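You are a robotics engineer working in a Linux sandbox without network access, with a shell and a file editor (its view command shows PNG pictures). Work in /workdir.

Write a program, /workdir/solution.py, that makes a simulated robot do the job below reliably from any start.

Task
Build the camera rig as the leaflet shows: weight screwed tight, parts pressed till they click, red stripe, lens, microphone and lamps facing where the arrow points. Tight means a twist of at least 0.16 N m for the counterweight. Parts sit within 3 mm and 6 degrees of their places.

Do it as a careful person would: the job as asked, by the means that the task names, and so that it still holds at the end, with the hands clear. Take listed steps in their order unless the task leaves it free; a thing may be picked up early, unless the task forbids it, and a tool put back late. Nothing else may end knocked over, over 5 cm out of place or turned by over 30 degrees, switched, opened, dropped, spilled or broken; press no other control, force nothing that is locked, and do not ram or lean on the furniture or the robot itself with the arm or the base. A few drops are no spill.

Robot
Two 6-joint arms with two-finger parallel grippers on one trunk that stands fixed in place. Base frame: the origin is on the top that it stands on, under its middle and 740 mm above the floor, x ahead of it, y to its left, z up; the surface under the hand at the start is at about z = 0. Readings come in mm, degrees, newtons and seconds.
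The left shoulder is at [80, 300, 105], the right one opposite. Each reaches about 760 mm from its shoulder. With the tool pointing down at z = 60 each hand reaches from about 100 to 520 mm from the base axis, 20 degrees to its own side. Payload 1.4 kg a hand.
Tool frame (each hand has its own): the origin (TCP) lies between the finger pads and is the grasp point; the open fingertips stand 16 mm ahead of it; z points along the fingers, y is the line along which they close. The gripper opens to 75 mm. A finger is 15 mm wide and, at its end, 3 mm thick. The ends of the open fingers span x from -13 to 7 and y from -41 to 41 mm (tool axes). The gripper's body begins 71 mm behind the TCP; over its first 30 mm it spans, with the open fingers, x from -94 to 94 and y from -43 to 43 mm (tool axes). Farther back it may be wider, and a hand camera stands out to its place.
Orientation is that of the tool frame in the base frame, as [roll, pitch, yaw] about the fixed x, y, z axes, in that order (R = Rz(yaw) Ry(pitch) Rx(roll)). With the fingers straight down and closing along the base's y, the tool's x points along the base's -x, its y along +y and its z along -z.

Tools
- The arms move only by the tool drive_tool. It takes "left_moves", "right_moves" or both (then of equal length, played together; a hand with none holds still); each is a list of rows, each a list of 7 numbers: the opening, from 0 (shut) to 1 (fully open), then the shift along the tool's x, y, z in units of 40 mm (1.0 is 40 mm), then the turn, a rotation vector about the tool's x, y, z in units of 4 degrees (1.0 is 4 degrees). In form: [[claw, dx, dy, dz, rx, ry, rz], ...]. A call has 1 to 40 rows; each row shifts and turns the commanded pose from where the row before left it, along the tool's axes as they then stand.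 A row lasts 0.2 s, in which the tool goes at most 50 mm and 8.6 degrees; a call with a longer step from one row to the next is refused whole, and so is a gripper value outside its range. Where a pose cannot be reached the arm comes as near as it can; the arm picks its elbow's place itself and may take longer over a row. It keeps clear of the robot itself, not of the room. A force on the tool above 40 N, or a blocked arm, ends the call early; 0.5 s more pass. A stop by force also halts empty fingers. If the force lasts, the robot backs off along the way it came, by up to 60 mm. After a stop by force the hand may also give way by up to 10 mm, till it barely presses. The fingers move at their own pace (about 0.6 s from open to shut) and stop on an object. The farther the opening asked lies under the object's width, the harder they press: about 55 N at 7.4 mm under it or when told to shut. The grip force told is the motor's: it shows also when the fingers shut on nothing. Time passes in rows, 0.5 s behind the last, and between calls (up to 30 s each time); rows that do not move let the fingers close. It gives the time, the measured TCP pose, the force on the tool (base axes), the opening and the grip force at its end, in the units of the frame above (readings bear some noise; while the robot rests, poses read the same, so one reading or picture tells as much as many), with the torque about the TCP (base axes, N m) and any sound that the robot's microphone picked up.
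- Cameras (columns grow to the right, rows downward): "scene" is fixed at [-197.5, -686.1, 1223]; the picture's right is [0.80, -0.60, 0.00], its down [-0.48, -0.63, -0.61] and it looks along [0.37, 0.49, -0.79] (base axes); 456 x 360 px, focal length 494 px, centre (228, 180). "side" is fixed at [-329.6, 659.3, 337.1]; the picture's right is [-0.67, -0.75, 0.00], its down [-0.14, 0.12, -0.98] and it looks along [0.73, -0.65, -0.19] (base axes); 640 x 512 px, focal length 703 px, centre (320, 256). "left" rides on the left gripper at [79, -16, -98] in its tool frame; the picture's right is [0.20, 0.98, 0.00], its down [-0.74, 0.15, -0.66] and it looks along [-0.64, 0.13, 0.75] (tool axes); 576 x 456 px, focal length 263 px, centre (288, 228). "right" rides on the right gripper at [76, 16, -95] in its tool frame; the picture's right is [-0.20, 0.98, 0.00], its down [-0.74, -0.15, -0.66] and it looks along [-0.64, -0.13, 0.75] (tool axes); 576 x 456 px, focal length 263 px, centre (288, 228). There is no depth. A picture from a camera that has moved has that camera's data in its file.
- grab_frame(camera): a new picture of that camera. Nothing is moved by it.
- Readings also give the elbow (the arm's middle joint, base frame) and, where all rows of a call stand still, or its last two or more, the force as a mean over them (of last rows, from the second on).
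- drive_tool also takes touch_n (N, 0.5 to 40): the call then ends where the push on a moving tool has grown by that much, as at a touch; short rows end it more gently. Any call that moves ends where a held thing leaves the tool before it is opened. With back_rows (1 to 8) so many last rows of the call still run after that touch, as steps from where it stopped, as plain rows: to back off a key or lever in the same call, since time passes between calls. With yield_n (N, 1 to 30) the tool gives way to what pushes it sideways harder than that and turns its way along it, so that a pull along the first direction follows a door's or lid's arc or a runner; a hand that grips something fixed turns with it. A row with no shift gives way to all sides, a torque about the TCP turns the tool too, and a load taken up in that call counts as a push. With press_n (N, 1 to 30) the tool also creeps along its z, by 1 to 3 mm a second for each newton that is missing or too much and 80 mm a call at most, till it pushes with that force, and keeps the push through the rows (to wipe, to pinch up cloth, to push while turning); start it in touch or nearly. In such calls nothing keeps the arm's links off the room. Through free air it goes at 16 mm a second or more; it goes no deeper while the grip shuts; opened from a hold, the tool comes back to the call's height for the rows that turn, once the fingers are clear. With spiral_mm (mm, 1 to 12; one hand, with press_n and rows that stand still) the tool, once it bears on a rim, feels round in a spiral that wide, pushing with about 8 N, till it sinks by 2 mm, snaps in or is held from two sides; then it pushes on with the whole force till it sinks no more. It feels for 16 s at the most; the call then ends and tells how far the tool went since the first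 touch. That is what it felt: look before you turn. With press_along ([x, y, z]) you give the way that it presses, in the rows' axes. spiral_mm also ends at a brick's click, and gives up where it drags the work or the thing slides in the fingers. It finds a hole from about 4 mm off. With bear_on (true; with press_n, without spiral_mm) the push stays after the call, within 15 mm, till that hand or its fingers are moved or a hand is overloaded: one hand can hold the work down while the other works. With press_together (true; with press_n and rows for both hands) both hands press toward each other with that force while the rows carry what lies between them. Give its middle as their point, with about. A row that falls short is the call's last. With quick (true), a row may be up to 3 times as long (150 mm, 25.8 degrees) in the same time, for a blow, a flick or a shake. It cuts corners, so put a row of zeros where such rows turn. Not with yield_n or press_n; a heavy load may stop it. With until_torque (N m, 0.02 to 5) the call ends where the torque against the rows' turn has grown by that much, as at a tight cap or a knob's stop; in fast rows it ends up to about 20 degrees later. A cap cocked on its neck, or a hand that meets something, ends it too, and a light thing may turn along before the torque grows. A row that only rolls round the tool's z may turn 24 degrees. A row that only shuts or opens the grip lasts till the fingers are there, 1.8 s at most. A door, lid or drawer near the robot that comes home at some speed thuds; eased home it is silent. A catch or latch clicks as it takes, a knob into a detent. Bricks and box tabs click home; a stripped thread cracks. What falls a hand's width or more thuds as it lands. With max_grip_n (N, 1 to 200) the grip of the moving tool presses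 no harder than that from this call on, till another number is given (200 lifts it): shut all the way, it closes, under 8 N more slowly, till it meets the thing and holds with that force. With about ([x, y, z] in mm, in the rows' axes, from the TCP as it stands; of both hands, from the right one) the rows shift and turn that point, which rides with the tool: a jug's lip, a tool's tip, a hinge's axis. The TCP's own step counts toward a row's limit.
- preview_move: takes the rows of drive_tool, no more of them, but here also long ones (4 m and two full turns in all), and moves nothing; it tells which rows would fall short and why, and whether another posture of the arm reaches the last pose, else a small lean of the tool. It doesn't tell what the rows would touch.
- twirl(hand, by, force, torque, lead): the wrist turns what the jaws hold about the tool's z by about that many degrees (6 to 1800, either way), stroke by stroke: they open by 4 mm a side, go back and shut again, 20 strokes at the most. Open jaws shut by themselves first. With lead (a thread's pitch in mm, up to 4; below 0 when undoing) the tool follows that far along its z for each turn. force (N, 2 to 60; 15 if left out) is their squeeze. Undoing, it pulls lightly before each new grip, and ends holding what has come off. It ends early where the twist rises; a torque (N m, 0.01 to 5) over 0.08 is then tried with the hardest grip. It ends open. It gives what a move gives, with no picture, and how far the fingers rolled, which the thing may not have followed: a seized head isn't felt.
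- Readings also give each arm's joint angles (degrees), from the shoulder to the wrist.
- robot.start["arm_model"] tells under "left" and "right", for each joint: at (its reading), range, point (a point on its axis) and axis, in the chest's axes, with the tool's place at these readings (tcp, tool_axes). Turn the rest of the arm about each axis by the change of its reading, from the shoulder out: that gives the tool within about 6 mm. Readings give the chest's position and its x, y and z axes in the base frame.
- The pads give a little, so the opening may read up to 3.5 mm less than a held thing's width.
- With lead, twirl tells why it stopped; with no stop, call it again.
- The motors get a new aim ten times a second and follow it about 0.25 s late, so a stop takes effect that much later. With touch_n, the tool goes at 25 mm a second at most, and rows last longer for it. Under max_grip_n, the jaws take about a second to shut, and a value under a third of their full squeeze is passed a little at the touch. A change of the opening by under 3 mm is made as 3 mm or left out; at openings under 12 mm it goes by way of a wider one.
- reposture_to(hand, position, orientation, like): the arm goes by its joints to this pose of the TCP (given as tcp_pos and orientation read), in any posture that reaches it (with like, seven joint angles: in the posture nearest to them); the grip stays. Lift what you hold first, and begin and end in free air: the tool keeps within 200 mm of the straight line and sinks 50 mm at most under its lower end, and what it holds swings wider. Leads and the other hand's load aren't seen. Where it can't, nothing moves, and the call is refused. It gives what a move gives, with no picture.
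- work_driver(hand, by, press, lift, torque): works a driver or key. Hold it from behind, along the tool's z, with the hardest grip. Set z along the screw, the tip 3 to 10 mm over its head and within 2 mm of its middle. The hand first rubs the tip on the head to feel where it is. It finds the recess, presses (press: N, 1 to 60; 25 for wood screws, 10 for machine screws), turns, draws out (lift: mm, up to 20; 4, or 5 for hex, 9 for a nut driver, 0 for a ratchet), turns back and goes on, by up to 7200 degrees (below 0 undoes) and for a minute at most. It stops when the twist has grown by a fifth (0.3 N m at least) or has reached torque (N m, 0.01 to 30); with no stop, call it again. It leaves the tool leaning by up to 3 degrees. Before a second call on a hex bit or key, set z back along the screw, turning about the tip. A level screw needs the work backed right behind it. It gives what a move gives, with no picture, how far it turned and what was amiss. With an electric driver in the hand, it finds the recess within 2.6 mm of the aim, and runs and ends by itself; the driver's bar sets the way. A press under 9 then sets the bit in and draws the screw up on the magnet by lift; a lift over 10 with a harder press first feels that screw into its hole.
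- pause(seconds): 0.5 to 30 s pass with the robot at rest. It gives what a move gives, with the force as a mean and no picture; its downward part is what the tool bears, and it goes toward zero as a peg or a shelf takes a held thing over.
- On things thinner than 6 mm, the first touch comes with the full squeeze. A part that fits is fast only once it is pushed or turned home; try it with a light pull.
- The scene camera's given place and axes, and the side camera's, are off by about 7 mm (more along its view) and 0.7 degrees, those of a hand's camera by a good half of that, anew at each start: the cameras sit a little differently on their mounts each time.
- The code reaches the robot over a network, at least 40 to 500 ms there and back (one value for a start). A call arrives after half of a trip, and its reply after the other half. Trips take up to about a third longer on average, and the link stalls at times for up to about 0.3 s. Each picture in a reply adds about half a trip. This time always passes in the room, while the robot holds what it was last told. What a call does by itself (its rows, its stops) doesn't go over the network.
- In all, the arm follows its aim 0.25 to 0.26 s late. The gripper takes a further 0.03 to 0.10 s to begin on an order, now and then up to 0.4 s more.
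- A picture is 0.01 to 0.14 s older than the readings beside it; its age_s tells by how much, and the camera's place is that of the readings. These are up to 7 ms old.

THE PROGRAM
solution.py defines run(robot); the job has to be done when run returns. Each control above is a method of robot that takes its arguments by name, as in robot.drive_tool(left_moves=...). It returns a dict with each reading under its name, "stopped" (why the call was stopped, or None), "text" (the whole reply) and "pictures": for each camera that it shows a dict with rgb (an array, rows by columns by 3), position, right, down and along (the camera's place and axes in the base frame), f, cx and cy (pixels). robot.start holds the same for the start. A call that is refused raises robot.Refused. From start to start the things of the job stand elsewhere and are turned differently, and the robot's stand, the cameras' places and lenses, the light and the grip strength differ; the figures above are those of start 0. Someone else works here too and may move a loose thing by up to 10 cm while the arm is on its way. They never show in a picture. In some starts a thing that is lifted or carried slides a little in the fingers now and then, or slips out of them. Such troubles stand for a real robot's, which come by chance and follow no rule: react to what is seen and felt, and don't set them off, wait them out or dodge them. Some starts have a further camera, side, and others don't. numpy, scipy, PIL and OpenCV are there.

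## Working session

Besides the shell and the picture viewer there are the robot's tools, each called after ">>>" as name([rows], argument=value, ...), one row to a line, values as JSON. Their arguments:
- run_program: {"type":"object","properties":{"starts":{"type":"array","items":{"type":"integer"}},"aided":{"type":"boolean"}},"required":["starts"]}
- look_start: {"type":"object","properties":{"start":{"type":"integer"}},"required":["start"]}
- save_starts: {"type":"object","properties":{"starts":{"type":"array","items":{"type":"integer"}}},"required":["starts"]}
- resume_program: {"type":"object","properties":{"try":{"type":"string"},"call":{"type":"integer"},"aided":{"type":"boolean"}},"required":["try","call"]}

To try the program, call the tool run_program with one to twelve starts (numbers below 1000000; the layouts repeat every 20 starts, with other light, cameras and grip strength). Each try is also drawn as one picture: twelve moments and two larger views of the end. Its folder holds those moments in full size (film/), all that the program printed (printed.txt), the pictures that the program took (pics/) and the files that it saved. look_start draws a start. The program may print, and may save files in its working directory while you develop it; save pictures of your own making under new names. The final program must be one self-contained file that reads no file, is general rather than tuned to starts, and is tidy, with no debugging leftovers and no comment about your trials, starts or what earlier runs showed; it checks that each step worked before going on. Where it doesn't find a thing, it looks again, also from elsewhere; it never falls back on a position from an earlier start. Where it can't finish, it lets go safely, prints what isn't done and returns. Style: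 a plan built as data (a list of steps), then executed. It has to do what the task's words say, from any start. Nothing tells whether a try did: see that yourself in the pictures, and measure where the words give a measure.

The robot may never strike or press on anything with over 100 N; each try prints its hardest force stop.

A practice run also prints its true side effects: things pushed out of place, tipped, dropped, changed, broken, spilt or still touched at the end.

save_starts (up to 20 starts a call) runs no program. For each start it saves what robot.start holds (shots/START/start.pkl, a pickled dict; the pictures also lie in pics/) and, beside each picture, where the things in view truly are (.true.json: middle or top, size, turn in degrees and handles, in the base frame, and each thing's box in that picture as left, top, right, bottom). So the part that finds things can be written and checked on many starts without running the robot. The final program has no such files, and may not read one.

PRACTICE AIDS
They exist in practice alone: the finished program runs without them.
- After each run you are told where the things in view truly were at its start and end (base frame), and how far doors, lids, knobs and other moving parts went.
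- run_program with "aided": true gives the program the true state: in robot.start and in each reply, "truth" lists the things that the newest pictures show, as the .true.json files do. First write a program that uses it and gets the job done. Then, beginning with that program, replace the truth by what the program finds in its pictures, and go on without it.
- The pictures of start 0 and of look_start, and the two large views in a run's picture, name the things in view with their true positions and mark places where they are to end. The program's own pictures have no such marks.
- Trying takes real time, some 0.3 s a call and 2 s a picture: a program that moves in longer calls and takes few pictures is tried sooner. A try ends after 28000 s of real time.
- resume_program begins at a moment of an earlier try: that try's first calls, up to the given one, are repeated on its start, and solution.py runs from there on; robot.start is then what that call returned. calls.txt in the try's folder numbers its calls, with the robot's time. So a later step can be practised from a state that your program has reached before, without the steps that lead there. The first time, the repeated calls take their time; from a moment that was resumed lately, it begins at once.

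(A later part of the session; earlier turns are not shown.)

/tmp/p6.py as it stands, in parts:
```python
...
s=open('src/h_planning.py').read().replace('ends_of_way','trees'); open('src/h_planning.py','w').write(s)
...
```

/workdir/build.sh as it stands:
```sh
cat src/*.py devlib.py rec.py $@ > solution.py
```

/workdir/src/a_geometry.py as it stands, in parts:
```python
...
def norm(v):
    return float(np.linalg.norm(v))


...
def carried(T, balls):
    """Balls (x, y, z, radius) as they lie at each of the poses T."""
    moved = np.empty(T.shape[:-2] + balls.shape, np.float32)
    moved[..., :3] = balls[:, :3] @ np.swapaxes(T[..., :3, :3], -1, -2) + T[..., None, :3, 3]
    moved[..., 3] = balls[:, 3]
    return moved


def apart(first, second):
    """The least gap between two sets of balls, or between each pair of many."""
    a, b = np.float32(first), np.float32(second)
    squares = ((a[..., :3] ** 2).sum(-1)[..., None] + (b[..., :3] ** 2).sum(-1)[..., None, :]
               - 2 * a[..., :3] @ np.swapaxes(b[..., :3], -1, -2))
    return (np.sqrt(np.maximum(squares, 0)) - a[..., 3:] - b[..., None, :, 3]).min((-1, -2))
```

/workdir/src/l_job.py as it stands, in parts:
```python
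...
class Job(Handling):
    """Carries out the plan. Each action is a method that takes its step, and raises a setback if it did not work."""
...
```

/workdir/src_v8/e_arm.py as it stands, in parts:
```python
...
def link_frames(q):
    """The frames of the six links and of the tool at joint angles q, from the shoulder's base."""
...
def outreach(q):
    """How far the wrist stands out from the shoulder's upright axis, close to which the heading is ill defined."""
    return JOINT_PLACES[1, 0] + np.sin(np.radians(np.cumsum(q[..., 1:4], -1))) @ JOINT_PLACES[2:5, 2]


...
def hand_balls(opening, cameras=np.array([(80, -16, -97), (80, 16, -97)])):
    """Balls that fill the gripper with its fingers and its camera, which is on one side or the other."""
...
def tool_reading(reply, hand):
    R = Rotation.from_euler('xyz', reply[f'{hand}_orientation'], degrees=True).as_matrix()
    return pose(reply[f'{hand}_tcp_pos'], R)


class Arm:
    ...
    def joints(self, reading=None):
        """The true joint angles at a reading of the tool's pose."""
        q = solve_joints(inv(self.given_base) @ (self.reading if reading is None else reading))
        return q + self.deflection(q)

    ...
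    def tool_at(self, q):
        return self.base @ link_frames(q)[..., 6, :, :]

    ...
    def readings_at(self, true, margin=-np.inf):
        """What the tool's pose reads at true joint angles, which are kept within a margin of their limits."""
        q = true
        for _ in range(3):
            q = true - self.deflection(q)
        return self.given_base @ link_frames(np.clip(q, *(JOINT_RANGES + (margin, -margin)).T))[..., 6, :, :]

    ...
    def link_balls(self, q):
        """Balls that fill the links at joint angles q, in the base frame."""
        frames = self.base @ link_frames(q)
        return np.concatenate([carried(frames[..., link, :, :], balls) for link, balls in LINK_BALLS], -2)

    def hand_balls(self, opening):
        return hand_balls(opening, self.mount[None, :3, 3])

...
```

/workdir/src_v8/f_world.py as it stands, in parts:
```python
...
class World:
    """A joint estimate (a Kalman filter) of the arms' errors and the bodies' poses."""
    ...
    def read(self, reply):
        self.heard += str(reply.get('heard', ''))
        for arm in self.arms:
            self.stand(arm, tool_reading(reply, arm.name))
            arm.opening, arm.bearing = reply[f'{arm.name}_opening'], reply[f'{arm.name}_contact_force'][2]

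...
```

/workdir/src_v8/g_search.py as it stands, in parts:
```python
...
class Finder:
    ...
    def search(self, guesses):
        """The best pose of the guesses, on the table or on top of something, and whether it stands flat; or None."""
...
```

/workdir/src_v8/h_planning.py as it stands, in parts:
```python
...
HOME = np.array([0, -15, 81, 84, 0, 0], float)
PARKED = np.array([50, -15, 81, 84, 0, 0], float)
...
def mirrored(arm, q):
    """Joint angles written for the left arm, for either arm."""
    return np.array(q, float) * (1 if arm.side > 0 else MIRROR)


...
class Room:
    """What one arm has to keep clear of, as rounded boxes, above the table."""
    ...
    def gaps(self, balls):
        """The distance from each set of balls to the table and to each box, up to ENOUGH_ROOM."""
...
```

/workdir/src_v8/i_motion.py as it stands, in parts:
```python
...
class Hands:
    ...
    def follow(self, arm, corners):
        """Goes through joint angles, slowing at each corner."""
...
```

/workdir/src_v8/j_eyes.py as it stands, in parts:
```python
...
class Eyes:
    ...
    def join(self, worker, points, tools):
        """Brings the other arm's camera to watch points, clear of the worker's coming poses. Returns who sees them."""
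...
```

```bash
cd /workdir; cat > x10.py <<'EOF'
def run(robot):
    job=Job(robot); w=job.world; out=[]
    for arm in w.arms: job.hands.follow(arm,[arm.joints(),HOME,mirrored(arm,PARKED)])
    arm=w.arms[0]; rng=np.random.default_rng(int(robot.start['left_tcp_pos'][0]*10+robot.start['left_tcp_pos'][2]*1000))
    job.hands.follow(arm,[arm.joints(),HOME])
    q0=arm.joints(); t0=time.time(); shares=np.r_[np.linspace(0,0.5,11)[1:],np.linspace(0.5,1,31)[1:]]
    while len(out)<900:
        q=rng.uniform((-110,-60,60,-72,-80,-116),(110,80,159,100,80,116))
        T=arm.tool_at(q)
        if not(0<T[2,3]<400) or outreach(q)<50 or T[2,2]>0.3 or T[0,3]<20: continue
        near=norm(T[:2,3]-(60,300))<260 or outreach(q)<140
        trunk=q[0]<-60 and T[1,3]<150
        if not(near or trunk and rng.random()<0.5): continue
        path=q0+shares[:,None]*(q-q0); aims=[arm.reading]+list(arm.readings_at(path))
        rows=[[1.0,*map(float,s[:3]/40),*map(float,np.degrees(s[3:])/4)] for s in map(difference,aims,aims[1:])]
        try: r=robot.preview_move(left_moves=rows)
        except robot.Refused as e: r={'text':'REFUSED '+str(e)}
        out.append((path,r['text']))
        if len(out)<6: print(q.round(),r['text'][:600],list(r))
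    pickle.dump((arm.given_base,out),open('self.pkl','wb')); print(time.time()-t0)
EOF
bash build.sh x10.py
```

```text
(no output)
```

>>> run_program(starts=[0,1], aided=true)

```text
start 0: the program ran to its end; ended at 442 s after 903 calls; force stops 0; side effects: none; picture: runs/025_start0/film.png
truly, at the start (base frame, mm): rig foot middle [318.0, -70.0, 28.0], turned -90.0 degrees; lamp filter middle [273.0, -360.0, 49.0], turned -90.0 degrees; lamp filter middle [323.0, -360.0, 49.0], turned -90.0 degrees; counterweight middle [245.0, -230.0, 26.0], turned -112.0 degrees; column middle [268.0, 70.0, 65.0], turned -90.0 degrees; cross rail middle [527.0, -204.0, 14.0], turned -87.0 degrees; camera middle [192.0, 154.0, 46.0], turned 20.0 degrees; microphone middle [473.0, 224.0, 33.0], turned -87.0 degrees; video lamp middle [438.0, -295.0, 58.0], turned -94.0 degrees; video lamp middle [470.0, -402.0, 58.0], turned 50.0 degrees; filter stand middle [298.0, -360.0, 18.0], turned -90.0 degrees; towel tub middle [433.0, 475.0, 30.0], turned -90.0 degrees; blue tea towel middle [437.0, 477.0, 20.0], its own corners [[512.0, 385.0, 12.0], [474.0, 581.0, 5.0], [358.0, 575.0, 22.0], [354.0, 384.0, 44.0]], 25% lying open; camera rig leaflet middle [629.0, 169.0, 133.0], turned -90.0 degrees; prep board middle [353.0, -70.0, 5.0], turned -90.0 degrees; orange t-shirt middle [641.0, -225.0, 40.0], its own corners (two of the hem, then the upper outer ends) [[661.0, -175.0, 5.0], [657.0, -240.0, 6.0], [662.0, -310.0, 5.0], [600.0, -159.0, 5.0]], the middle of its top edge [649.0, -277.0, 52.0], 17% lying open
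truly, at the end (base frame, mm): rig foot middle [318.0, -70.0, 28.0], turned -90.0 degrees; lamp filter middle [273.0, -360.0, 49.0], turned -90.0 degrees; lamp filter middle [323.0, -360.0, 49.0], turned -90.0 degrees; counterweight middle [245.0, -230.0, 26.0], turned -112.0 degrees; column middle [268.0, 70.0, 65.0], turned -90.0 degrees; cross rail middle [527.0, -204.0, 14.0], turned -87.0 degrees; camera middle [192.0, 154.0, 46.0], turned 20.0 degrees; microphone middle [473.0, 224.0, 33.0], turned -87.0 degrees; video lamp middle [438.0, -295.0, 58.0], turned -94.0 degrees; video lamp middle [470.0, -402.0, 58.0], turned 50.0 degrees; filter stand middle [298.0, -360.0, 18.0], turned -90.0 degrees; blue tea towel middle [437.0, 477.0, 20.0], its own corners [[512.0, 385.0, 12.0], [474.0, 581.0, 5.0], [358.0, 575.0, 22.0], [354.0, 384.0, 44.0]], 25% lying open; towel tub middle [433.0, 475.0, 30.0], turned -90.0 degrees; green napkin middle [434.0, -578.0, 20.0], its own corners [[363.0, -666.0, 6.0], [509.0, -658.0, 6.0], [512.0, -522.0, 7.0], [354.0, -528.0, 5.0]], 27% lying open; napkin tub middle [433.0, -645.0, 30.0], turned -90.0 degrees; camera rig leaflet middle [629.0, 169.0, 133.0], turned -90.0 degrees
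[ 49.  39. 152.  48.  70.  41.] left hand would fall short: row 20, 21, 22, 23, 24, 25, 26, 27, 28, 29, 30, 31, 32, 33, 34, 35, 36, 37, 38, 39, 40 (row 20: the arm would meet the robot's body; short by 5.0 mm and 2.0 degrees; no clear posture reaches the last pose from here) ['stopped', 'text', 'left hand would fall short', 'truth', 'pictures']
[-72. -47. 136.  48. -66.  64.] every row is in reach ['stopped', 'text', 'every row is in reach', 'truth', 'pictures']
[  6.  29. 119.  75. -55.  95.] every row is in reach ['stopped', 'text', 'every row is in reach', 'truth', 'pictures']
[-101.  -20.  132.   73.  -31. -104.] left hand would fall short: row 37, 38, 39, 40 (row 37: the arm would meet the robot's body; short by 5.0 mm and 1.0 degrees; no clear posture reaches the last pose from here; it does with the tool turned by [13.0, 0.0, 8.0] degrees about the base axes) ['stopped', 'text', 'left hand would fall short', 'truth', 'pictures']
[-59.  80. 111.  98. -36.   1.] every row is in reach ['stopped', 'text', 'every row is in reach', 'truth', 'pictures']
422.251188993454

start 1: the program ran to its end; ended at 169 s after 903 calls; force stops 0; side effects: none; picture: runs/025_start1/film.png
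truly, at the start (base frame, mm): rig foot middle [318.0, 30.0, 28.0], turned -90.0 degrees; lamp filter middle [273.0, -260.0, 49.0], turned -90.0 degrees; lamp filter middle [323.0, -260.0, 49.0], turned -90.0 degrees; counterweight middle [297.0, -137.0, 26.0], turned -16.0 degrees; column middle [268.0, 170.0, 65.0], turned -90.0 degrees; cross rail middle [465.0, 30.0, 24.0], turned -90.0 degrees; camera middle [270.0, 262.0, 47.0], turned 16.0 degrees; microphone middle [455.0, 319.0, 33.0], turned 24.0 degrees; video lamp middle [391.0, -220.0, 58.0], turned 176.0 degrees; video lamp middle [438.0, -300.0, 58.0], turned -86.0 degrees; filter stand middle [298.0, -260.0, 18.0], turned -90.0 degrees; green napkin middle [434.0, -478.0, 20.0], its own corners [[363.0, -566.0, 6.0], [509.0, -558.0, 6.0], [512.0, -422.0, 7.0], [354.0, -428.0, 5.0]], 27% lying open; camera rig leaflet middle [627.0, 259.0, 133.0], turned -90.0 degrees; napkin tub middle [433.0, -545.0, 30.0], turned -90.0 degrees; prep board middle [353.0, 30.0, 5.0], turned -90.0 degrees; towel tub middle [433.0, 575.0, 30.0], turned -90.0 degrees
truly, at the end (base frame, mm): rig foot middle [318.0, 30.0, 28.0], turned -90.0 degrees; lamp filter middle [273.0, -260.0, 49.0], turned -90.0 degrees; lamp filter middle [323.0, -260.0, 49.0], turned -90.0 degrees; counterweight middle [297.0, -137.0, 26.0], turned -16.0 degrees; column middle [268.0, 170.0, 65.0], turned -90.0 degrees; cross rail middle [465.0, 30.0, 24.0], turned -90.0 degrees; camera middle [270.0, 262.0, 47.0], turned 16.0 degrees; microphone middle [455.0, 319.0, 33.0], turned 24.0 degrees; video lamp middle [391.0, -220.0, 58.0], turned 176.0 degrees; video lamp middle [438.0, -300.0, 58.0], turned -86.0 degrees; green napkin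 middle [434.0, -478.0, 20.0], its own corners [[363.0, -566.0, 6.0], [509.0, -558.0, 6.0], [512.0, -422.0, 7.0], [354.0, -428.0, 5.0]], 27% lying open; napkin tub middle [433.0, -545.0, 30.0], turned -90.0 degrees; red napkin middle [433.0, -611.0, 20.0], its own corners [[355.0, -664.0, 23.0], [513.0, -670.0, 7.0], [512.0, -547.0, 5.0], [358.0, -548.0, 10.0]], 24% lying open; filter stand middle [298.0, -260.0, 18.0], turned -90.0 degrees; camera rig leaflet middle [627.0, 259.0, 133.0], turned -90.0 degrees; prep board middle [353.0, 30.0, 5.0], turned -90.0 degrees
[-61. -15. 122.   3.  74.  86.] every row is in reach ['stopped', 'text', 'every row is in reach', 'truth', 'pictures']
[103.  -9. 129.  45.  76.  44.] every row is in reach ['stopped', 'text', 'every row is in reach', 'truth', 'pictures']
[-106.  -11.  138.   25.  -46. -100.] left hand would fall short: row 25, 26, 27, 28, 29, 30, 31, 32, 33, 34, 35, 36, 37, 38, 39, 40 (row 25: the arm would meet the robot's body; short by 7.0 mm and 1.0 degrees; no clear posture reaches the last pose from here; it does with the tool turned by [1.0, 12.0, -9.0] degrees about the base axes) ['stopped', 'text', 'left hand would fall short', 'truth', 'pictures']
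[ 41. -42. 159.  20.  64.  53.] every row is in reach ['stopped', 'text', 'every row is in reach', 'truth', 'pictures']
[ 54. -52. 134.  32.  11.  -1.] every row is in reach ['stopped', 'text', 'every row is in reach', 'truth', 'pictures']
258.8698477745056
```

```bash
cd /workdir; cat > t90.py <<'EOF'
import pickle,re,glob,collections
exec(''.join(open(f).read() for f in sorted(glob.glob('src/*.py'))))
np.set_printoptions(precision=0,suppress=True,linewidth=200)
free,blocked=[],[]; why=collections.Counter()
for run in ('025_start0','025_start1'):
    base,out=pickle.load(open('runs/%s/self.pkl'%run,'rb'))
    for path,text in out:
        m=re.search(r'\(row (\d+): ([^;]*)',text)
        if not m: why[text[:20]]+=1; free+=list(path[12::3]); continue
        k=int(m.group(1))-1; why[m.group(2)[:30]]+=1
        if 'body' in m.group(2): blocked.append(path[k]); free+=list(path[max(k-3,0):k-1])
print(why,len(free),len(blocked)); free,blocked=np.array(free),np.array(blocked)
pickle.dump((base,free,blocked),open('v/self.pkl','wb'))
start=pickle.load(open('shots/0/start.pkl','rb'))
class R: pass
r=R(); r.start=start; w=World(r); arm=w.arms[0]; room=Room(w,arm,alone=True)
def feats(q):
    hb=carried(arm.tool_at(q),arm.hand_balls(75)); lb=arm.link_balls(q)
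    g=np.minimum(room.gaps(hb),room.gaps(lb))[:,1:]
    return g,hb,lb
g,hb,lb=feats(blocked); print('boxes',len(room.boxes))
print('blocked: model clearance percentiles',np.percentile(g.min(1),[0,10,25,50,75,90,100]))
print('which box',collections.Counter(g.argmin(1)[g.min(1)<24]))
gf,hf,lf=feats(free); print('free: ',np.percentile(gf.min(1),[0,0.1,1,5,10,25]))
un=g.min(1)>0; print('unexplained',un.sum())
for q,gg,h,l in list(zip(blocked[un],g[un],hb[un],lb[un]))[:60]:
    T=arm.tool_at(q); print(q,T[:3,3],(100*T[:3,2]),'gap %.0f box %d'%(gg.min(),gg.argmin()),'out %.0f'%outreach(q),'hand-upper %.0f'%apart(h[None],l[None,:4])[0])
EOF
python3 t90.py
```

```text
Counter({'every row is in reac': 1281, "the arm would meet the robot's": 502, 'the arm would meet the other a': 17}) 13814 502
boxes 8
blocked: model clearance percentiles [-64. -32. -24. -15.  -0.  13.  25.]
which box Counter({np.int64(2): 413, np.int64(0): 42, np.int64(1): 22, np.int64(3): 7})
free:  [-84. -58. -26.  -7.   8.  25.]
unexplained 125
[-96. -20. 130.  73. -29. -99.] [ 85. 135.  27.] [ 49.  -1. -87.] gap 25 box 0 out 163 hand-upper 113
[-25. -31. 120.  82.  14.  22.] [168. 222.  91.] [  2. -28. -96.] gap 8 box 2 out 148 hand-upper 27
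[ 52. -23. 130.  73. -10.  63.] [ 90. 449.  43.] [-14.  10. -99.] gap 14 box 2 out 158 hand-upper 113
[ 31. -16. 119.  83.  16.  20.] [184. 340.  69.] [  6. -28. -96.] gap 8 box 2 out 184 hand-upper 23
[-35.  35. 151. -52.  75. -55.] [114.  55.  -4.] [-40. -90. -18.] gap 25 box 2 out 197 hand-upper 127
[-35. -17. 116.  94. -12.   1.] [161. 274.  97.] [ -5.  30. -95.] gap 6 box 2 out 176 hand-upper -11
[ 53.   5. 115.  88. -16. -50.] [124. 406.  43.] [-49. -19. -85.] gap 25 box 0 out 226 hand-upper 91
[  74.   27.  122.   92.   25. -114.] [190. 367.   8.] [ 20. -88. -44.] gap 9 box 2 out 207 hand-upper 76
[ 16. -32. 119.  77.  29.  18.] [227. 277. 111.] [ 36. -39. -84.] gap 3 box 2 out 152 hand-upper 41
[ -9. -21. 117.  91.  41.  32.] [158. 192. 115.] [-20. -63. -75.] gap 15 box 2 out 169 hand-upper 16
[ 68. -25. 139.  57.  -8.  88.] [ 63. 486.  12.] [ -7.  19. -98.] gap 25 box 0 out 151 hand-upper 113
[ -3.  -0. 118.  88. -39. -13.] [178. 391.  80.] [-30.  64. -71.] gap 10 box 2 out 210 hand-upper 17
[-48. -52. 147.  57.  -5. 102.] [225. 201.  44.] [ 39. -30. -87.] gap 6 box 2 out 98 hand-upper 101
[-18. -17. 124.  79. -18.  18.] [193. 323.  63.] [  0.  32. -95.] gap 11 box 2 out 176 hand-upper 27
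[-39.  45. 121.  94.  63. -42.] [66. 86. 57.] [-91. -41.  -8.] gap 22 box 0 out 195 hand-upper 81
[-15.  -8. 140.  62.  32. -61.] [131. 155.  15.] [-33. -46. -83.] gap 3 box 2 out 155 hand-upper 108
[-39.  22. 135.  61.  63. -51.] [52. 97. 40.] [-78. -52. -36.] gap 21 box 0 out 171 hand-upper 87
[-87. -38. 137.  71. -54. -65.] [179. 182.  70.] [ 81.  -6. -58.] gap 5 box 2 out 120 hand-upper 104
[-52.  35. 117.  92. -50. -14.] [217. 295.  52.] [ 24.  93. -28.] gap 10 box 2 out 223 hand-upper 7
[ 47.  43. 107.  97. -27.  -1.] [ 78. 429.  33.] [-89. -28. -36.] gap 21 box 2 out 259 hand-upper -1
[ 44. -14. 155.  29. -77. -67.] [ 43. 498.  15.] [-65.  73. -22.] gap 15 box 2 out 129 hand-upper 122
[ 59.  16. 111.  93.  -3.   4.] [105. 398.  52.] [-38. -51. -77.] gap 13 box 2 out 247 hand-upper -1
[  6. -18. 119.  81.  -6.   4.] [190. 332.  70.] [ -5.  10. -99.] gap 12 box 2 out 183 hand-upper 22
[ 37. -21. 121.  79.  19.   7.] [197. 341.  72.] [ 21. -25. -95.] gap 6 box 2 out 175 hand-upper 27
[-64. -56. 152.  23. -17. -15.] [198. 101.  76.] [ 63. -63. -46.] gap 16 box 2 out 117 hand-upper 121
[-79.  31.  74.  37.  29. -24.] [  63. -208.   74.] [-37. -62. -69.] gap 4 box 3 out 446 hand-upper 223
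[  8. -28. 120.  78.  18.  12.] [212. 278.  90.] [ 20. -28. -94.] gap 7 box 2 out 162 hand-upper 32
[ 35. -53. 125.  93. -30.  86.] [ 67. 455. 153.] [-11.  54. -83.] gap 0 box 2 out 68 hand-upper 82
[ 11.  -8. 121.  80. -46.   2.] [165. 443.  95.] [-28.  68. -67.] gap 13 box 2 out 198 hand-upper 24
[-28.  -6. 129.  86.  49. 113.] [115. 159.  35.] [-63. -52. -58.] gap 4 box 2 out 168 hand-upper 91
[-75.   2. 125.  79. -45. -56.] [179. 213.  32.] [ 60.  48. -64.] gap 9 box 2 out 198 hand-upper 108
[ 20. -37. 117.  93.  37.  19.] [178. 249. 139.] [ 30. -53. -80.] gap 25 box 0 out 117 hand-upper -7
[-21. -17. 123.  88. -19. -19.] [157. 305.  70.] [-10.  38. -92.] gap 7 box 2 out 168 hand-upper 23
[-53. -36. 117.  94.   3.   4.] [111. 224. 115.] [   1.  -10. -100.] gap 13 box 2 out 122 hand-upper -14
[-74.   9. 121.  81. -17. -15.] [123. 218.  22.] [ 15.  56. -81.] gap 1 box 2 out 216 hand-upper 40
[  2. -32. 120.  85.   7.  10.] [180. 291.  96.] [ 13. -12. -98.] gap 21 box 2 out 142 hand-upper 8
[-25. -39. 122.  74. -23.   9.] [229. 300. 119.] [ 50.  20. -84.] gap 4 box 2 out 133 hand-upper 41
[-51. -23. 122.  76. -21.  11.] [201. 234.  79.] [ 33.  17. -93.] gap 6 box 2 out 172 hand-upper 34
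[ 50. -23. 131.  74. -14.  65.] [ 84. 451.  46.] [-20.  13. -97.] gap 12 box 2 out 154 hand-upper 110
[ -8. -17. 121.  90. -32.   9.] [166. 380. 101.] [-12.  56. -82.] gap 8 box 2 out 168 hand-upper -3
[ 11. -34. 121.  77.   8.   3.] [207. 309.  93.] [ 29.  -8. -95.] gap 4 box 2 out 144 hand-upper 33
[-27. -28. 118.  92. -25.   3.] [178. 322. 115.] [ 16.  39. -91.] gap 11 box 2 out 144 hand-upper -9
[-59.  14. 112.  87.  15. -27.] [ 76. 156.  41.] [-49.  32. -82.] gap 25 box 0 out 249 hand-upper 65
[-47.   0. 118.  89.  -5.   5.] [137. 245.  58.] [-24.  40. -88.] gap 1 box 2 out 208 hand-upper -4
[-12.   6. 116.  92. -17.   0.] [159. 328.  67.] [-47.  40. -79.] gap 1 box 2 out 218 hand-upper -9
[ 41. -23. 120.  79.  -9.  -3.] [149. 407.  75.] [ -6.  15. -99.] gap 5 box 2 out 172 hand-upper 31
[ 35. -19. 144.  21. -52.  23.] [140. 527.  48.] [-17.  84. -52.] gap 12 box 2 out 180 hand-upper 137
[-93.  32.  81.  52. -25.  87.] [ 147. -151.   35.] [ 41. -27. -87.] gap 25 box 0 out 412 hand-upper 213
[ 41.  12. 116.  87. -25.  14.] [ 94. 437.  53.] [-66.  -1. -75.] gap 25 box 0 out 233 hand-upper 15
[-71.  30. 119.  97. -39. -74.] [149. 260.  35.] [ 36.  88. -32.] gap 7 box 2 out 215 hand-upper 68
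[ 78.   8. 116.  87.   2. -68.] [131. 413.  30.] [ -7. -52. -85.] gap 14 box 2 out 226 hand-upper 97
[-34. -16. 120.  88. -20.   8.] [180. 296.  86.] [  4.  39. -92.] gap 9 box 2 out 176 hand-upper -1
[ 11. -33. 120.  84.  -4.   3.] [176. 337.  97.] [ 14.  10. -99.] gap 18 box 2 out 138 hand-upper 11
[ 19.   1. 117.  89. -44. -24.] [138. 435.  86.] [-53.  56. -64.] gap 1 box 2 out 213 hand-upper 30
[-55.  29. 153.  16. -77.  70.] [258. 314.  21.] [ 76.  61. -21.] gap 0 box 2 out 114 hand-upper 58
[  6.  20. 116.  96. -51. -34.] [155. 425.  78.] [-58.  71. -39.] gap 0 box 2 out 229 hand-upper 28
[-11. -13. 116.  93.  49.  31.] [151. 171. 121.] [-32. -70. -64.] gap 23 box 2 out 185 hand-upper 7
[-67.  39. 113.  85.   3.  14.] [ 93. 229.  -7.] [-37.  76. -54.] gap 2 box 2 out 242 hand-upper 19
[-79. -42. 139.  66. -15. -96.] [ 95. 133.  39.] [ 31. -23. -92.] gap 10 box 2 out 115 hand-upper 104
[ 35.  23. 119.  87.  44.  26.] [196. 270.  45.] [ -5. -89. -46.] gap 1 box 2 out 221 hand-upper 15
```

```bash
cd /workdir; cat > t91.py <<'EOF'
import pickle,re,glob,collections
exec(''.join(open(f).read() for f in sorted(glob.glob('src/*.py'))))
from scipy.optimize import least_squares
np.set_printoptions(precision=0,suppress=True,linewidth=200)
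base,free,blocked=pickle.load(open('v/self.pkl','rb'))
FB,FF=base@link_frames(blocked),base@link_frames(free)
def seg(p,a,b):
    d=b-a; t=np.clip(((p-a)*d).sum(-1)/np.maximum((d*d).sum(-1),1e-6),0,1); return np.linalg.norm(p-a-t[...,None]*d,axis=-1)
def pt(F,l,p): return p+0*F[:,0,:3,3] if l<0 else F[:,l,:3,:3]@p+F[:,l,:3,3]
def dist(F,lm,lf,x): return seg(pt(F,lm,x[:3]),pt(F,lf,x[3:6]),pt(F,lf,x[6:9]))-x[9]
rng=np.random.default_rng(0); left=np.ones(len(blocked),bool); FFs=FF[::3]
starts={-1:[[(60,300,0),(60,300,105)],[(0,0,0),(0,0,100)],[(0,0,100),(-100,0,350)],[(0,-300,50),(0,300,50)]],1:[[(0,0,0),(0,0,264)]],0:[[(0,0,-100),(20,0,0)]]}
for it in range(9):
    best=None
    for trial in range(40):
        lf=rng.choice([-1,-1,-1,1,0]); a,b=starts[lf][rng.integers(len(starts[lf]))]
        lm=rng.choice([6,6,6,6,3,2]); p={6:rng.uniform((-90,-50,-170),(90,50,15)),3:rng.uniform((-60,-20,0),(0,20,74)),2:rng.uniform((-40,0,0),(0,1,252))}[lm]
        x=np.r_[p,a,b,0]; x[9]=np.percentile(dist(FFs,lm,lf,x),1); x0=x.copy()
        def res(x,s):
            db=dist(FB[left],lm,lf,x)+3; df=np.minimum(dist(FFs,lm,lf,x),0)
            return np.r_[db/np.sqrt(s*s+db*db),df/8,(x-x0)/300]
        for s in (25,10,5): x=least_squares(res,x,args=(s,),max_nfev=15).x
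        db=dist(FB,lm,lf,x); sc=(np.abs(db[left]+3)<6).sum()-(dist(FFs,lm,lf,x)<-4).sum()
        if best is None or sc>best[0]: best=(sc,lm,lf,x,db)
    sc,lm,lf,x,db=best; hit=left&(db<4); left&=~hit
    print('moving link',lm,x[:3],'fixed',lf,x[3:6],x[6:9],'r %.0f'%x[9],'explains',hit.sum(),'free violated',(dist(FF,lm,lf,x)<-4).sum(),'left',left.sum(),flush=True)
EOF
time python3 t91.py
```

```text
moving link 2 [1. 1. 2.] fixed 0 [  -0.   -0. -100.] [21.  0.  0.] r 263 explains 502 free violated 0 left 0
moving link 6 [85.  5. 11.] fixed 0 [   5.    2. -101.] [25. -9. -2.] r 13 explains 0 free violated 3 left 0
moving link 6 [  50.  -47. -117.] fixed -1 [ 14. -30.  30.] [22. -4. 74.] r 67 explains 0 free violated 6 left 0
moving link 3 [-36.  30.  15.] fixed -1 [ -10. -301.   40.] [-21. 294.  32.] r 142 explains 0 free violated 3 left 0
moving link 6 [49.  8. 11.] fixed -1 [ 74. 309.   3.] [ 55. 301. 104.] r 20 explains 0 free violated 2 left 0
moving link 6 [-39. -15. -75.] fixed -1 [-4.  1. -1.] [-23.  -2.  92.] r 116 explains 0 free violated 0 left 0
moving link 6 [ 56. -22. -17.] fixed 0 [  22.    1. -103.] [38. -7. -4.] r 15 explains 0 free violated 1 left 0
moving link 6 [ -8.  33. -55.] fixed 0 [-10.  -3. -95.] [24. -1. -0.] r 70 explains 0 free violated 2 left 0
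moving link 2 [-35.   2.  17.] fixed -1 [-2. -4. 99.] [-103.   -9.  349.] r 144 explains 0 free violated 2 left 0
real	3m50.732s
user	7m18.200s
sys	0m0.262s
```

```bash
cd /workdir; sed -i 's/lm=rng.choice(\[6,6,6,6,3,2\])/lm=rng.choice([6,6,6,6,3,2] if lf<0 else [6,6,6,6,3])/; s/if best is None or sc>best\[0\]/if np.median(dist(FFs,lm,lf,x))>25 and (best is None or sc>best[0])/; s/range(40)/range(30)/; s/FFs=FF\[::3\]/FFs=FF[::4]/' t91.py; time OMP_NUM_THREADS=1 OPENBLAS_NUM_THREADS=1 python3 t91.py
```

```text
moving link 6 [-34.  -1. -55.] fixed -1 [ 19. 258.  54.] [ 46. 301.  91.] r 146 explains 169 free violated 60 left 333
moving link 6 [ -32.   -9. -149.] fixed 0 [ 226.   -7. -107.] [140.  -6. 153.] r 10 explains 94 free violated 104 left 239
moving link 6 [ -45.   -1. -172.] fixed 1 [ 88.  -1. -65.] [213.  -1. 105.] r 6 explains 103 free violated 45 left 136
moving link 2 [ 27. -48.  -2.] fixed -1 [ -25. -113.  372.] [-51. 212. 501.] r 170 explains 37 free violated 30 left 99
moving link 6 [ -32.  -11. -164.] fixed 1 [142.  -7. -47.] [254.  -4. 288.] r 4 explains 26 free violated 3 left 73
moving link 6 [ -44.   -3. -168.] fixed 1 [ 75.   2. -56.] [223.  -2. 142.] r 3 explains 23 free violated 0 left 50
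moving link 6 [ -3.   5. -90.] fixed -1 [  52. -114.   54.] [32. 62. 34.] r 105 explains 13 free violated 31 left 37
moving link 6 [ -16.  -17. -166.] fixed 1 [ 99.  -3. -51.] [209. -31. 163.] r 5 explains 8 free violated 2 left 29
moving link 6 [-54.  -7. -91.] fixed -1 [101. -45.  54.] [ -1.  33. 149.] r 69 explains 8 free violated 17 left 21
real	4m14.010s
user	4m1.585s
sys	0m0.398s
```

```bash
cd /workdir; cat > t92.py <<'EOF'
import pickle,re,glob,collections
exec(''.join(open(f).read() for f in sorted(glob.glob('src/*.py'))))
base,free,blocked=pickle.load(open('v/self.pkl','rb'))
img=np.full((900,1500,3),255,np.uint8)
def plot(k,fx,fy,xr,yr,t):
    ox,oy=(k%3)*500,(k//3)*450
    for q,c,r in ((free,(200,200,200),1),(blocked,(0,0,255),2)):
        for x,y in zip(fx(q),fy(q)):
            u,v=(x-xr[0])/(xr[1]-xr[0]),(y-yr[0])/(yr[1]-yr[0])
            if 0<u<1 and 0<v<1: cv2.circle(img,(int(ox+20+u*460),int(oy+430-v*410)),r,c,-1)
    cv2.putText(img,'%s x%s y%s'%(t,xr,yr),(ox+10,oy+15),0,0.45,(0,0,0))
def P(q,l,p,ref=None):
    F=base@link_frames(q); X=F[:,l,:3,:3]@np.array(p,float)+F[:,l,:3,3]
    if ref is not None: X=np.einsum('nji,nj->ni',F[:,ref,:3,:3],X-F[:,ref,:3,3])
    return X
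plot(0,lambda q:q[:,2],lambda q:q[:,3],(60,165),(-75,105),'q2 q3')
plot(1,lambda q:q[:,2],lambda q:q[:,1],(60,165),(-65,85),'q2 q1')
h=(-34,0,-55)
plot(2,lambda q:P(q,6,h)[:,0],lambda q:P(q,6,h)[:,1],(-100,400),(-200,600),'hand xy')
plot(3,lambda q:np.hypot(*P(q,6,h,0)[:,:2].T),lambda q:P(q,6,h,0)[:,2],(0,400),(-150,250),'hand r z')
c=(79,-16,-98)
plot(4,lambda q:np.hypot(*P(q,6,c,1)[:,:2].T),lambda q:P(q,6,c,1)[:,2],(0,400),(-200,200),'cam r z in upper')
plot(5,lambda q:q[:,2]+0.55*q[:,3],lambda q:q[:,5],(100,220),(-120,120),'q2+.55q3 q5')
cv2.imwrite('v/a.png',img)
EOF
python3 t92.py
```

```text
(no output)
```

View /workdir/v/a.png

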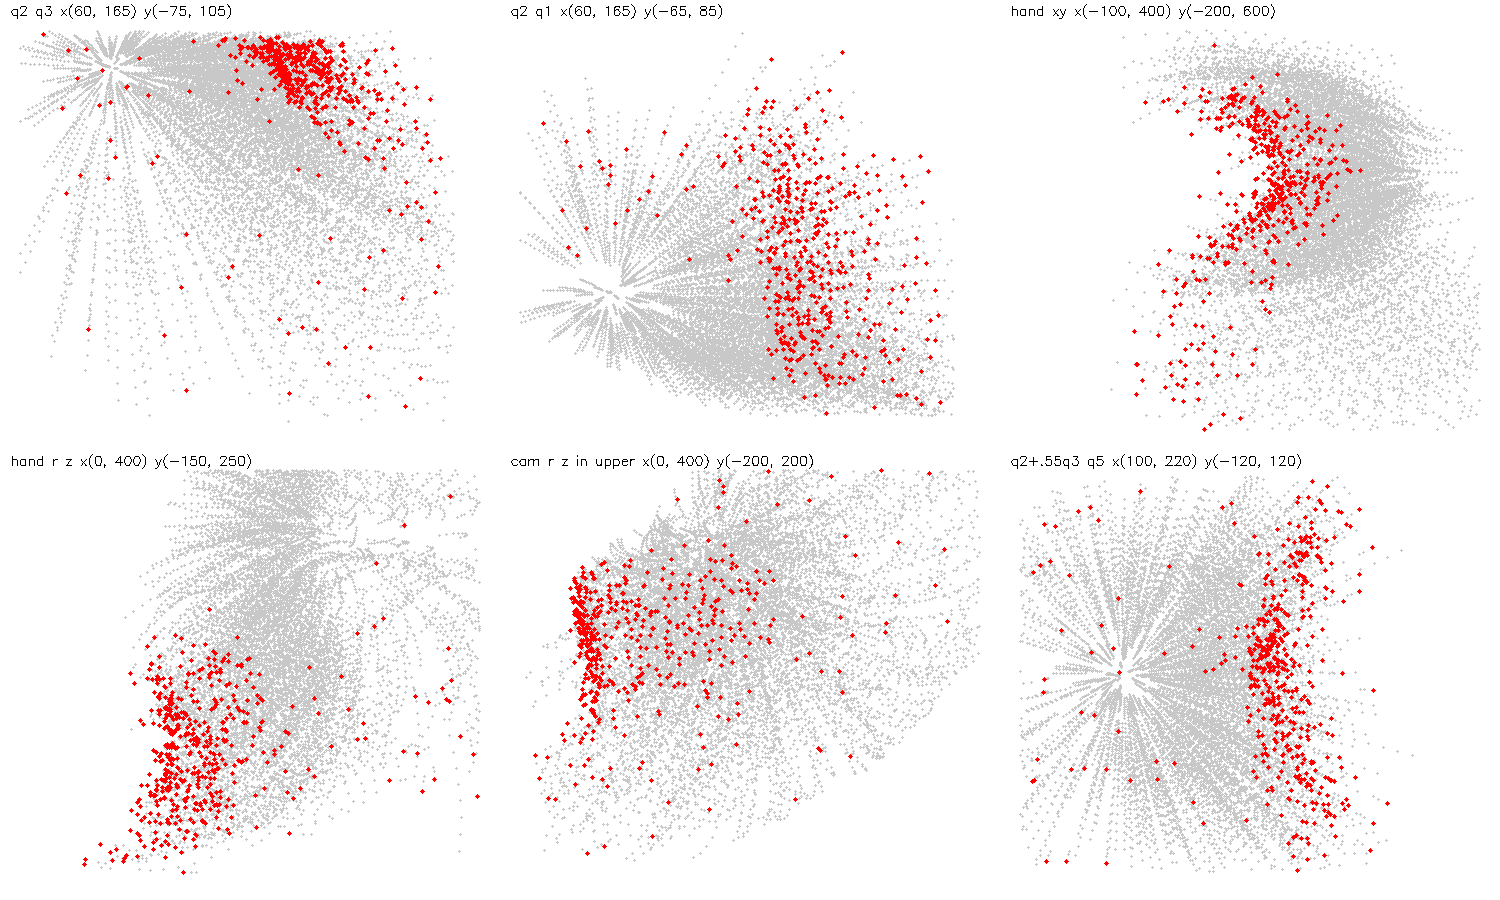

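```bash
cd /workdir; cat > t93.py <<'EOF'
import pickle,re,glob,collections
exec(''.join(open(f).read() for f in sorted(glob.glob('src/*.py'))))
np.set_printoptions(precision=0,suppress=True,linewidth=200)
base,free,blocked=pickle.load(open('v/self.pkl','rb'))
start=pickle.load(open('shots/0/start.pkl','rb'))
class R: pass
r=R(); r.start=start; w=World(r); arm=w.arms[0]; room=Room(w,arm,alone=True)
def clear(q): return np.minimum(room.gaps(carried(arm.tool_at(q),arm.hand_balls(40))),room.gaps(arm.link_balls(q)))[:,1:].min(1)
cb,cf=clear(blocked),clear(free); zb,zf=arm.tool_at(blocked)[:,2,3],arm.tool_at(free)[:,2,3]
ob,of=(cb>1)&(zb>5),(cf>1)&(zf>5)
print('allowed now: blocked',ob.sum(),'free',of.sum())
for a in (0.3,0.4,0.5,0.55,0.6):
  for k in (0,0.06,0.12):
    fb,ff=[q[:,2]+a*q[:,3]-k*np.abs(q[:,5]) for q in (blocked,free)]
    own=ob&(blocked[:,2]>100); L=np.percentile(fb[own],12)
    print(a,k,'limit %.0f'%L,'blocked left',(ob&(fb<L)).sum(),'free lost',(of&(ff>=L)).sum())
used=[]
for run in sorted(glob.glob('runs/02[134]_*')):
    log=pickle.load(open(run+'/log.pkl','rb')); r.start=log[0][2]; arms=World(r).arms; top=(0,)
    for i,(n,k,rep) in enumerate(log):
        if n!='drive_tool': continue
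        a=arms['right_moves' in k]; q=a.joints(tool_reading(rep,a.name)); f=q[2]+0.5*q[3]
        if "robot's body" in rep['text']: print('   blocked',run,i,q,'%.0f'%f) if i<600 else 0
        elif f>top[0]: top=(round(f),i,q,rep[a.name+'_tcp_pos'])
    if top[0]>140: print(run,*top)
fb=blocked[:,2]+0.5*blocked[:,3]
for q,c in list(zip(blocked[ob&(fb<156)],cb[ob&(fb<156)])): print(q,arm.tool_at(q)[:3,3],round(c),round(q[2]+0.5*q[3]))
EOF
python3 t93.py
```

```text
allowed now: blocked 169 free 12947
0.3 0 limit 143 blocked left 25 free lost 2412
0.3 0.06 limit 140 blocked left 25 free lost 2312
0.3 0.12 limit 138 blocked left 25 free lost 2208
0.4 0 limit 151 blocked left 25 free lost 1918
0.4 0.06 limit 149 blocked left 25 free lost 1737
0.4 0.12 limit 146 blocked left 25 free lost 1810
0.5 0 limit 159 blocked left 25 free lost 1574
0.5 0.06 limit 157 blocked left 25 free lost 1492
0.5 0.12 limit 155 blocked left 25 free lost 1484
0.55 0 limit 164 blocked left 25 free lost 1439
0.55 0.06 limit 162 blocked left 25 free lost 1307
0.55 0.12 limit 159 blocked left 25 free lost 1331
0.6 0 limit 168 blocked left 25 free lost 1389
0.6 0.06 limit 166 blocked left 25 free lost 1288
0.6 0.12 limit 163 blocked left 25 free lost 1270
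runs/021_start152 158 467 [-26. -51. 153.  11. -22. -13.] [316.2, -364.6, 89.8]
runs/021_start158 174 206 [-50. -42. 129.  91. -68.   5.] [216.7, -244.6, 182.6]
runs/021_start162 166 151 [ 90. -55. 147.  39.  62.  71.] [186.2, -108.2, 116.4]
   blocked runs/021_start163 469 [ 93.  49.  66.  66.  72. -91.] 99
runs/021_start163 169 213 [ -84.  -26.  120.   97.  -46. -106.] [162.1, 183.7, 107.9]
runs/021_start165 156 283 [-13. -32. 137.  39.  23.  21.] [271.9, 198.9, 51.3]
runs/021_start166 165 360 [ 55. -33. 124.  82.  45.  80.] [215.4, 372.5, 100.3]
runs/021_start168 164 371 [ 81. -34. 135.  60.  65.  65.] [218.1, -158.8, 101.9]
runs/021_start169 169 427 [ 28. -17. 139.  61.  60. -91.] [274.1, 226.7, 107.7]
runs/021_start171 163 47 [ 29. -27. 133.  61.   3.  45.] [195.9, -200.5, 30.2]
runs/023_start180 167 211 [ -84.  -23.  127.   80.  -38. -107.] [145.3, 150.2, 56.6]
runs/023_start181 167 379 [-56.  -5. 133.  69. -44.  74.] [256.8, 266.5, 57.9]
runs/023_start182 171 340 [ 85. -12. 133.  76.  43. -67.] [213.3, -198.8, 78.6]
runs/023_start184 159 151 [102. -46. 131.  57.  56.  72.] [131.6, -84.0, 145.2]
runs/023_start187 166 360 [-73. -13. 129.  74. -41.  76.] [238.7, 202.5, 86.1]
runs/023_start190 166 371 [-73. -13. 129.  75. -43.  75.] [240.5, 202.4, 90.1]
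runs/023_start193 153 411 [ 14. -39. 139.  30.  11.  13.] [318.9, -259.6, 86.2]
runs/023_start194 171 227 [ 26. -11. 131.  80.  22. -50.] [181.2, 255.0, 47.7]
runs/023_start195 171 510 [ 54. -21. 143.  55.  43. -96.] [265.8, -261.8, 51.0]
runs/023_start199 157 218 [ 24.   2. 118.  77.  23. -54.] [245.7, 276.4, 45.5]
runs/024_start203 177 366 [ 76. -30. 148.  59.  72. -97.] [256.1, -224.8, 132.3]
runs/024_start205 159 321 [  9. -38. 142.  35.  41.  29.] [285.8, 241.2, 68.2]
runs/024_start206 168 378 [-67.  -2. 132.  71. -39.  56.] [227.1, 246.4, 45.6]
   blocked runs/024_start208 541 [-63. -33. 140.  31.  11.   9.] 155
   blocked runs/024_start208 542 [-63. -33. 140.  31.  11.   9.] 155
   blocked runs/024_start208 543 [-63. -33. 140.  31.  11.   9.] 155
   blocked runs/024_start208 544 [-63. -33. 140.  31.  11.   9.] 155
   blocked runs/024_start208 545 [-63. -33. 140.  31.  11.   9.] 155
   blocked runs/024_start208 546 [-63. -33. 140.  31.  11.   9.] 155
   blocked runs/024_start208 550 [-59. -43. 137.  44.  13.  11.] 159
   blocked runs/024_start208 551 [-60. -43. 136.  45.  13.  11.] 159
   blocked runs/024_start208 596 [-61. -38. 141.  34.  13.  10.] 158
   blocked runs/024_start208 597 [-61. -38. 141.  34.  13.  10.] 158
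   blocked runs/024_start208 598 [-61. -38. 141.  34.  13.  10.] 158
   blocked runs/024_start208 599 [-61. -38. 141.  34.  13.  10.] 158
runs/024_start208 168 276 [-20. -30. 130.  77. -28.  96.] [244.3, 357.7, 92.5]
runs/024_start209 166 363 [ 74. -16. 135.  62.  44. -89.] [246.3, 417.2, 74.7]
runs/024_start211 164 46 [ 24. -28. 133.  62.  -1.  45.] [195.5, -202.3, 30.8]
runs/024_start212 161 319 [-80.  -7. 128.  64. -41.  76.] [229.1, -449.2, 67.6]
runs/024_start216 168 503 [-48. -51. 125.  86. -72. -15.] [217.6, -243.0, 199.3]
runs/024_start217 157 462 [ 16. -51. 146.  23.  12.  10.] [314.9, -255.7, 102.4]
runs/024_start218 161 333 [-50. -20. 127.  67.  34.  88.] [139.5, -482.0, 41.0]
[ 47.  43. 107.  97. -27.  -1.] [ 78. 429.  33.] 25 155
[-79.  31.  74.  37.  29. -24.] [  63. -208.   74.] 6 92
[-59.  14. 112.  87.  15. -27.] [ 76. 156.  41.] 25 155
[ 35. -19. 144.  21. -52.  23.] [140. 527.  48.] 12 155
[-93.  32.  81.  52. -25.  87.] [ 147. -151.   35.] 25 107
[ 94. -23. 156.  -3.  73.   8.] [204. 486.  62.] 9 154
[-56.  26. 114.  70.  55.   7.] [45. 82. 21.] 8 149
[-85.  23.  98.  11. -17. -62.] [ 111. -206.   41.] 4 103
[-64.  38.  84.  75.  60.  45.] [ 83. -35.  14.] 4 122
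[-52. -44. 152.   8.  65.  10.] [ 62.  56. 113.] 10 156
[-91.  36.  97. -13. -54.  15.] [ 189. -184.   31.] 3 90
[ 45.  34. 110.  91. -19. -24.] [103. 396.  16.] 9 156
[ 56.   8. 128.  37. -60.   2.] [ 55. 553.  25.] 25 147
[-40.  32. 107.  96.  12.  23.] [130. 219.  34.] 11 155
```

```bash
cd /workdir; cat > t94.py <<'EOF'
exec(open('t93.py').read().split("print('allowed now")[0])
from scipy.optimize import least_squares
FB,FF=base@link_frames(blocked),base@link_frames(free)
def seg(p,a,b):
    d=b-a; t=np.clip(((p-a)*d).sum(-1)/np.maximum((d*d).sum(-1),1e-6),0,1); return np.linalg.norm(p-a-t[...,None]*d,axis=-1)
def pt(F,l,p): return np.array(p)+0*F[:,0,:3,3] if l<0 else F[:,l,:3,:3]@p+F[:,l,:3,3]
caps={'upper':(1,(0,0,0),(0,0,264)),'base':(0,(0,0,-105),(0,0,0)),'low':(0,(0,0,-100),(0,0,-99)),'shoulder':(1,(0,0,0),(0,0,1)),'post':(-1,(0,0,0),(0,0,100)),'mast':(-1,(0,0,100),(-150,0,470)),'other':(-1,(60,-300,0),(60,-300,105))}
def dist(F,lm,c,x): lf,a,b=caps[c]; return seg(pt(F,lm,x[:3]),pt(F,lf,a),pt(F,lf,b))-x[3]
rng=np.random.default_rng(0); left=np.ones(len(blocked),bool)
for it in range(8):
    best=None
    for trial in range(60):
        c=rng.choice(list(caps)); lm=rng.choice([6,6,6,3,2] if caps[c][0]<0 else [6,6,6,6,3]); lo,hi={6:((-110,-70,-200),(120,70,30)),3:((-80,-40,-30),(40,40,100)),2:((-60,-30,0),(30,30,260))}[lm]
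        x=np.r_[rng.uniform(lo,hi),0]; d=dist(FF,lm,c,x); x[3]=np.percentile(d,0.5); S=FF[np.argsort(d)[:1500]]
        def res(x,s):
            db=dist(FB[left],lm,c,x)+2; df=np.minimum(dist(S,lm,c,x),0)
            return np.r_[db/np.sqrt(s*s+db*db),df/5]
        for s in (15,5): x=least_squares(res,x,args=(s,),bounds=(np.r_[lo,-1],np.r_[hi,400]),max_nfev=12).x
        db=dist(FB,lm,c,x); sc=(db[left]<3).sum()-(dist(FF,lm,c,x)<-3).sum()
        if best is None or sc>best[0]: best=(sc,lm,c,x,db)
    sc,lm,c,x,db=best; hit=left&(db<4); left&=~hit
    print('moving link',lm,x,c,'explains',hit.sum(),'of allowed',(hit&ob).sum(),'free violated',(dist(FF,lm,c,x)<-4).sum(),'left',left.sum(),(left&ob).sum(),flush=True)
EOF
time OMP_NUM_THREADS=1 OPENBLAS_NUM_THREADS=1 python3 t94.py
```

```text
Traceback (most recent call last):
  File "/workdir/t94.py", line 18, in <module>
    for s in (15,5): x=least_squares(res,x,args=(s,),bounds=(np.r_[lo,-1],np.r_[hi,400]),max_nfev=12).x
                       ~~~~~~~~~~~~~^^^^^^^^^^^^^^^^^^^^^^^^^^^^^^^^^^^^^^^^^^^^^^^^^^^^^^^^^^^^^^^^^
ValueError: Initial guess is outside of provided bounds

real	0m6.947s
user	0m5.368s
sys	0m0.762s
```

```bash
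cd /workdir; sed -i 's/x\[3\]=np.percentile(d,0.5)/x[3]=min(np.percentile(d,0.5),300)/' t94.py; time OMP_NUM_THREADS=1 OPENBLAS_NUM_THREADS=1 python3 t94.py
```

```text
moving link 6 [-29.  22. -66.  96.] shoulder explains 48 of allowed 13 free violated 5 left 454 156
moving link 6 [-25. -38. -60.  97.] base explains 57 of allowed 20 free violated 22 left 397 136
moving link 3 [-22.  40.  58. 108.] mast explains 25 of allowed 0 free violated 0 left 372 136
moving link 6 [-50.  -9. -73.  98.] post explains 10 of allowed 0 free violated 0 left 362 136
moving link 6 [ 77. -29. -59.  36.] upper explains 30 of allowed 18 free violated 0 left 332 118
moving link 6 [ 96.  14. -74.  19.] upper explains 13 of allowed 2 free violated 0 left 319 116
moving link 6 [117. -30. -71.  22.] shoulder explains 17 of allowed 0 free violated 0 left 302 116
moving link 6 [117.  10. -52.  21.] base explains 10 of allowed 3 free violated 0 left 292 113
real	1m3.750s
user	1m1.523s
sys	0m0.611s
```

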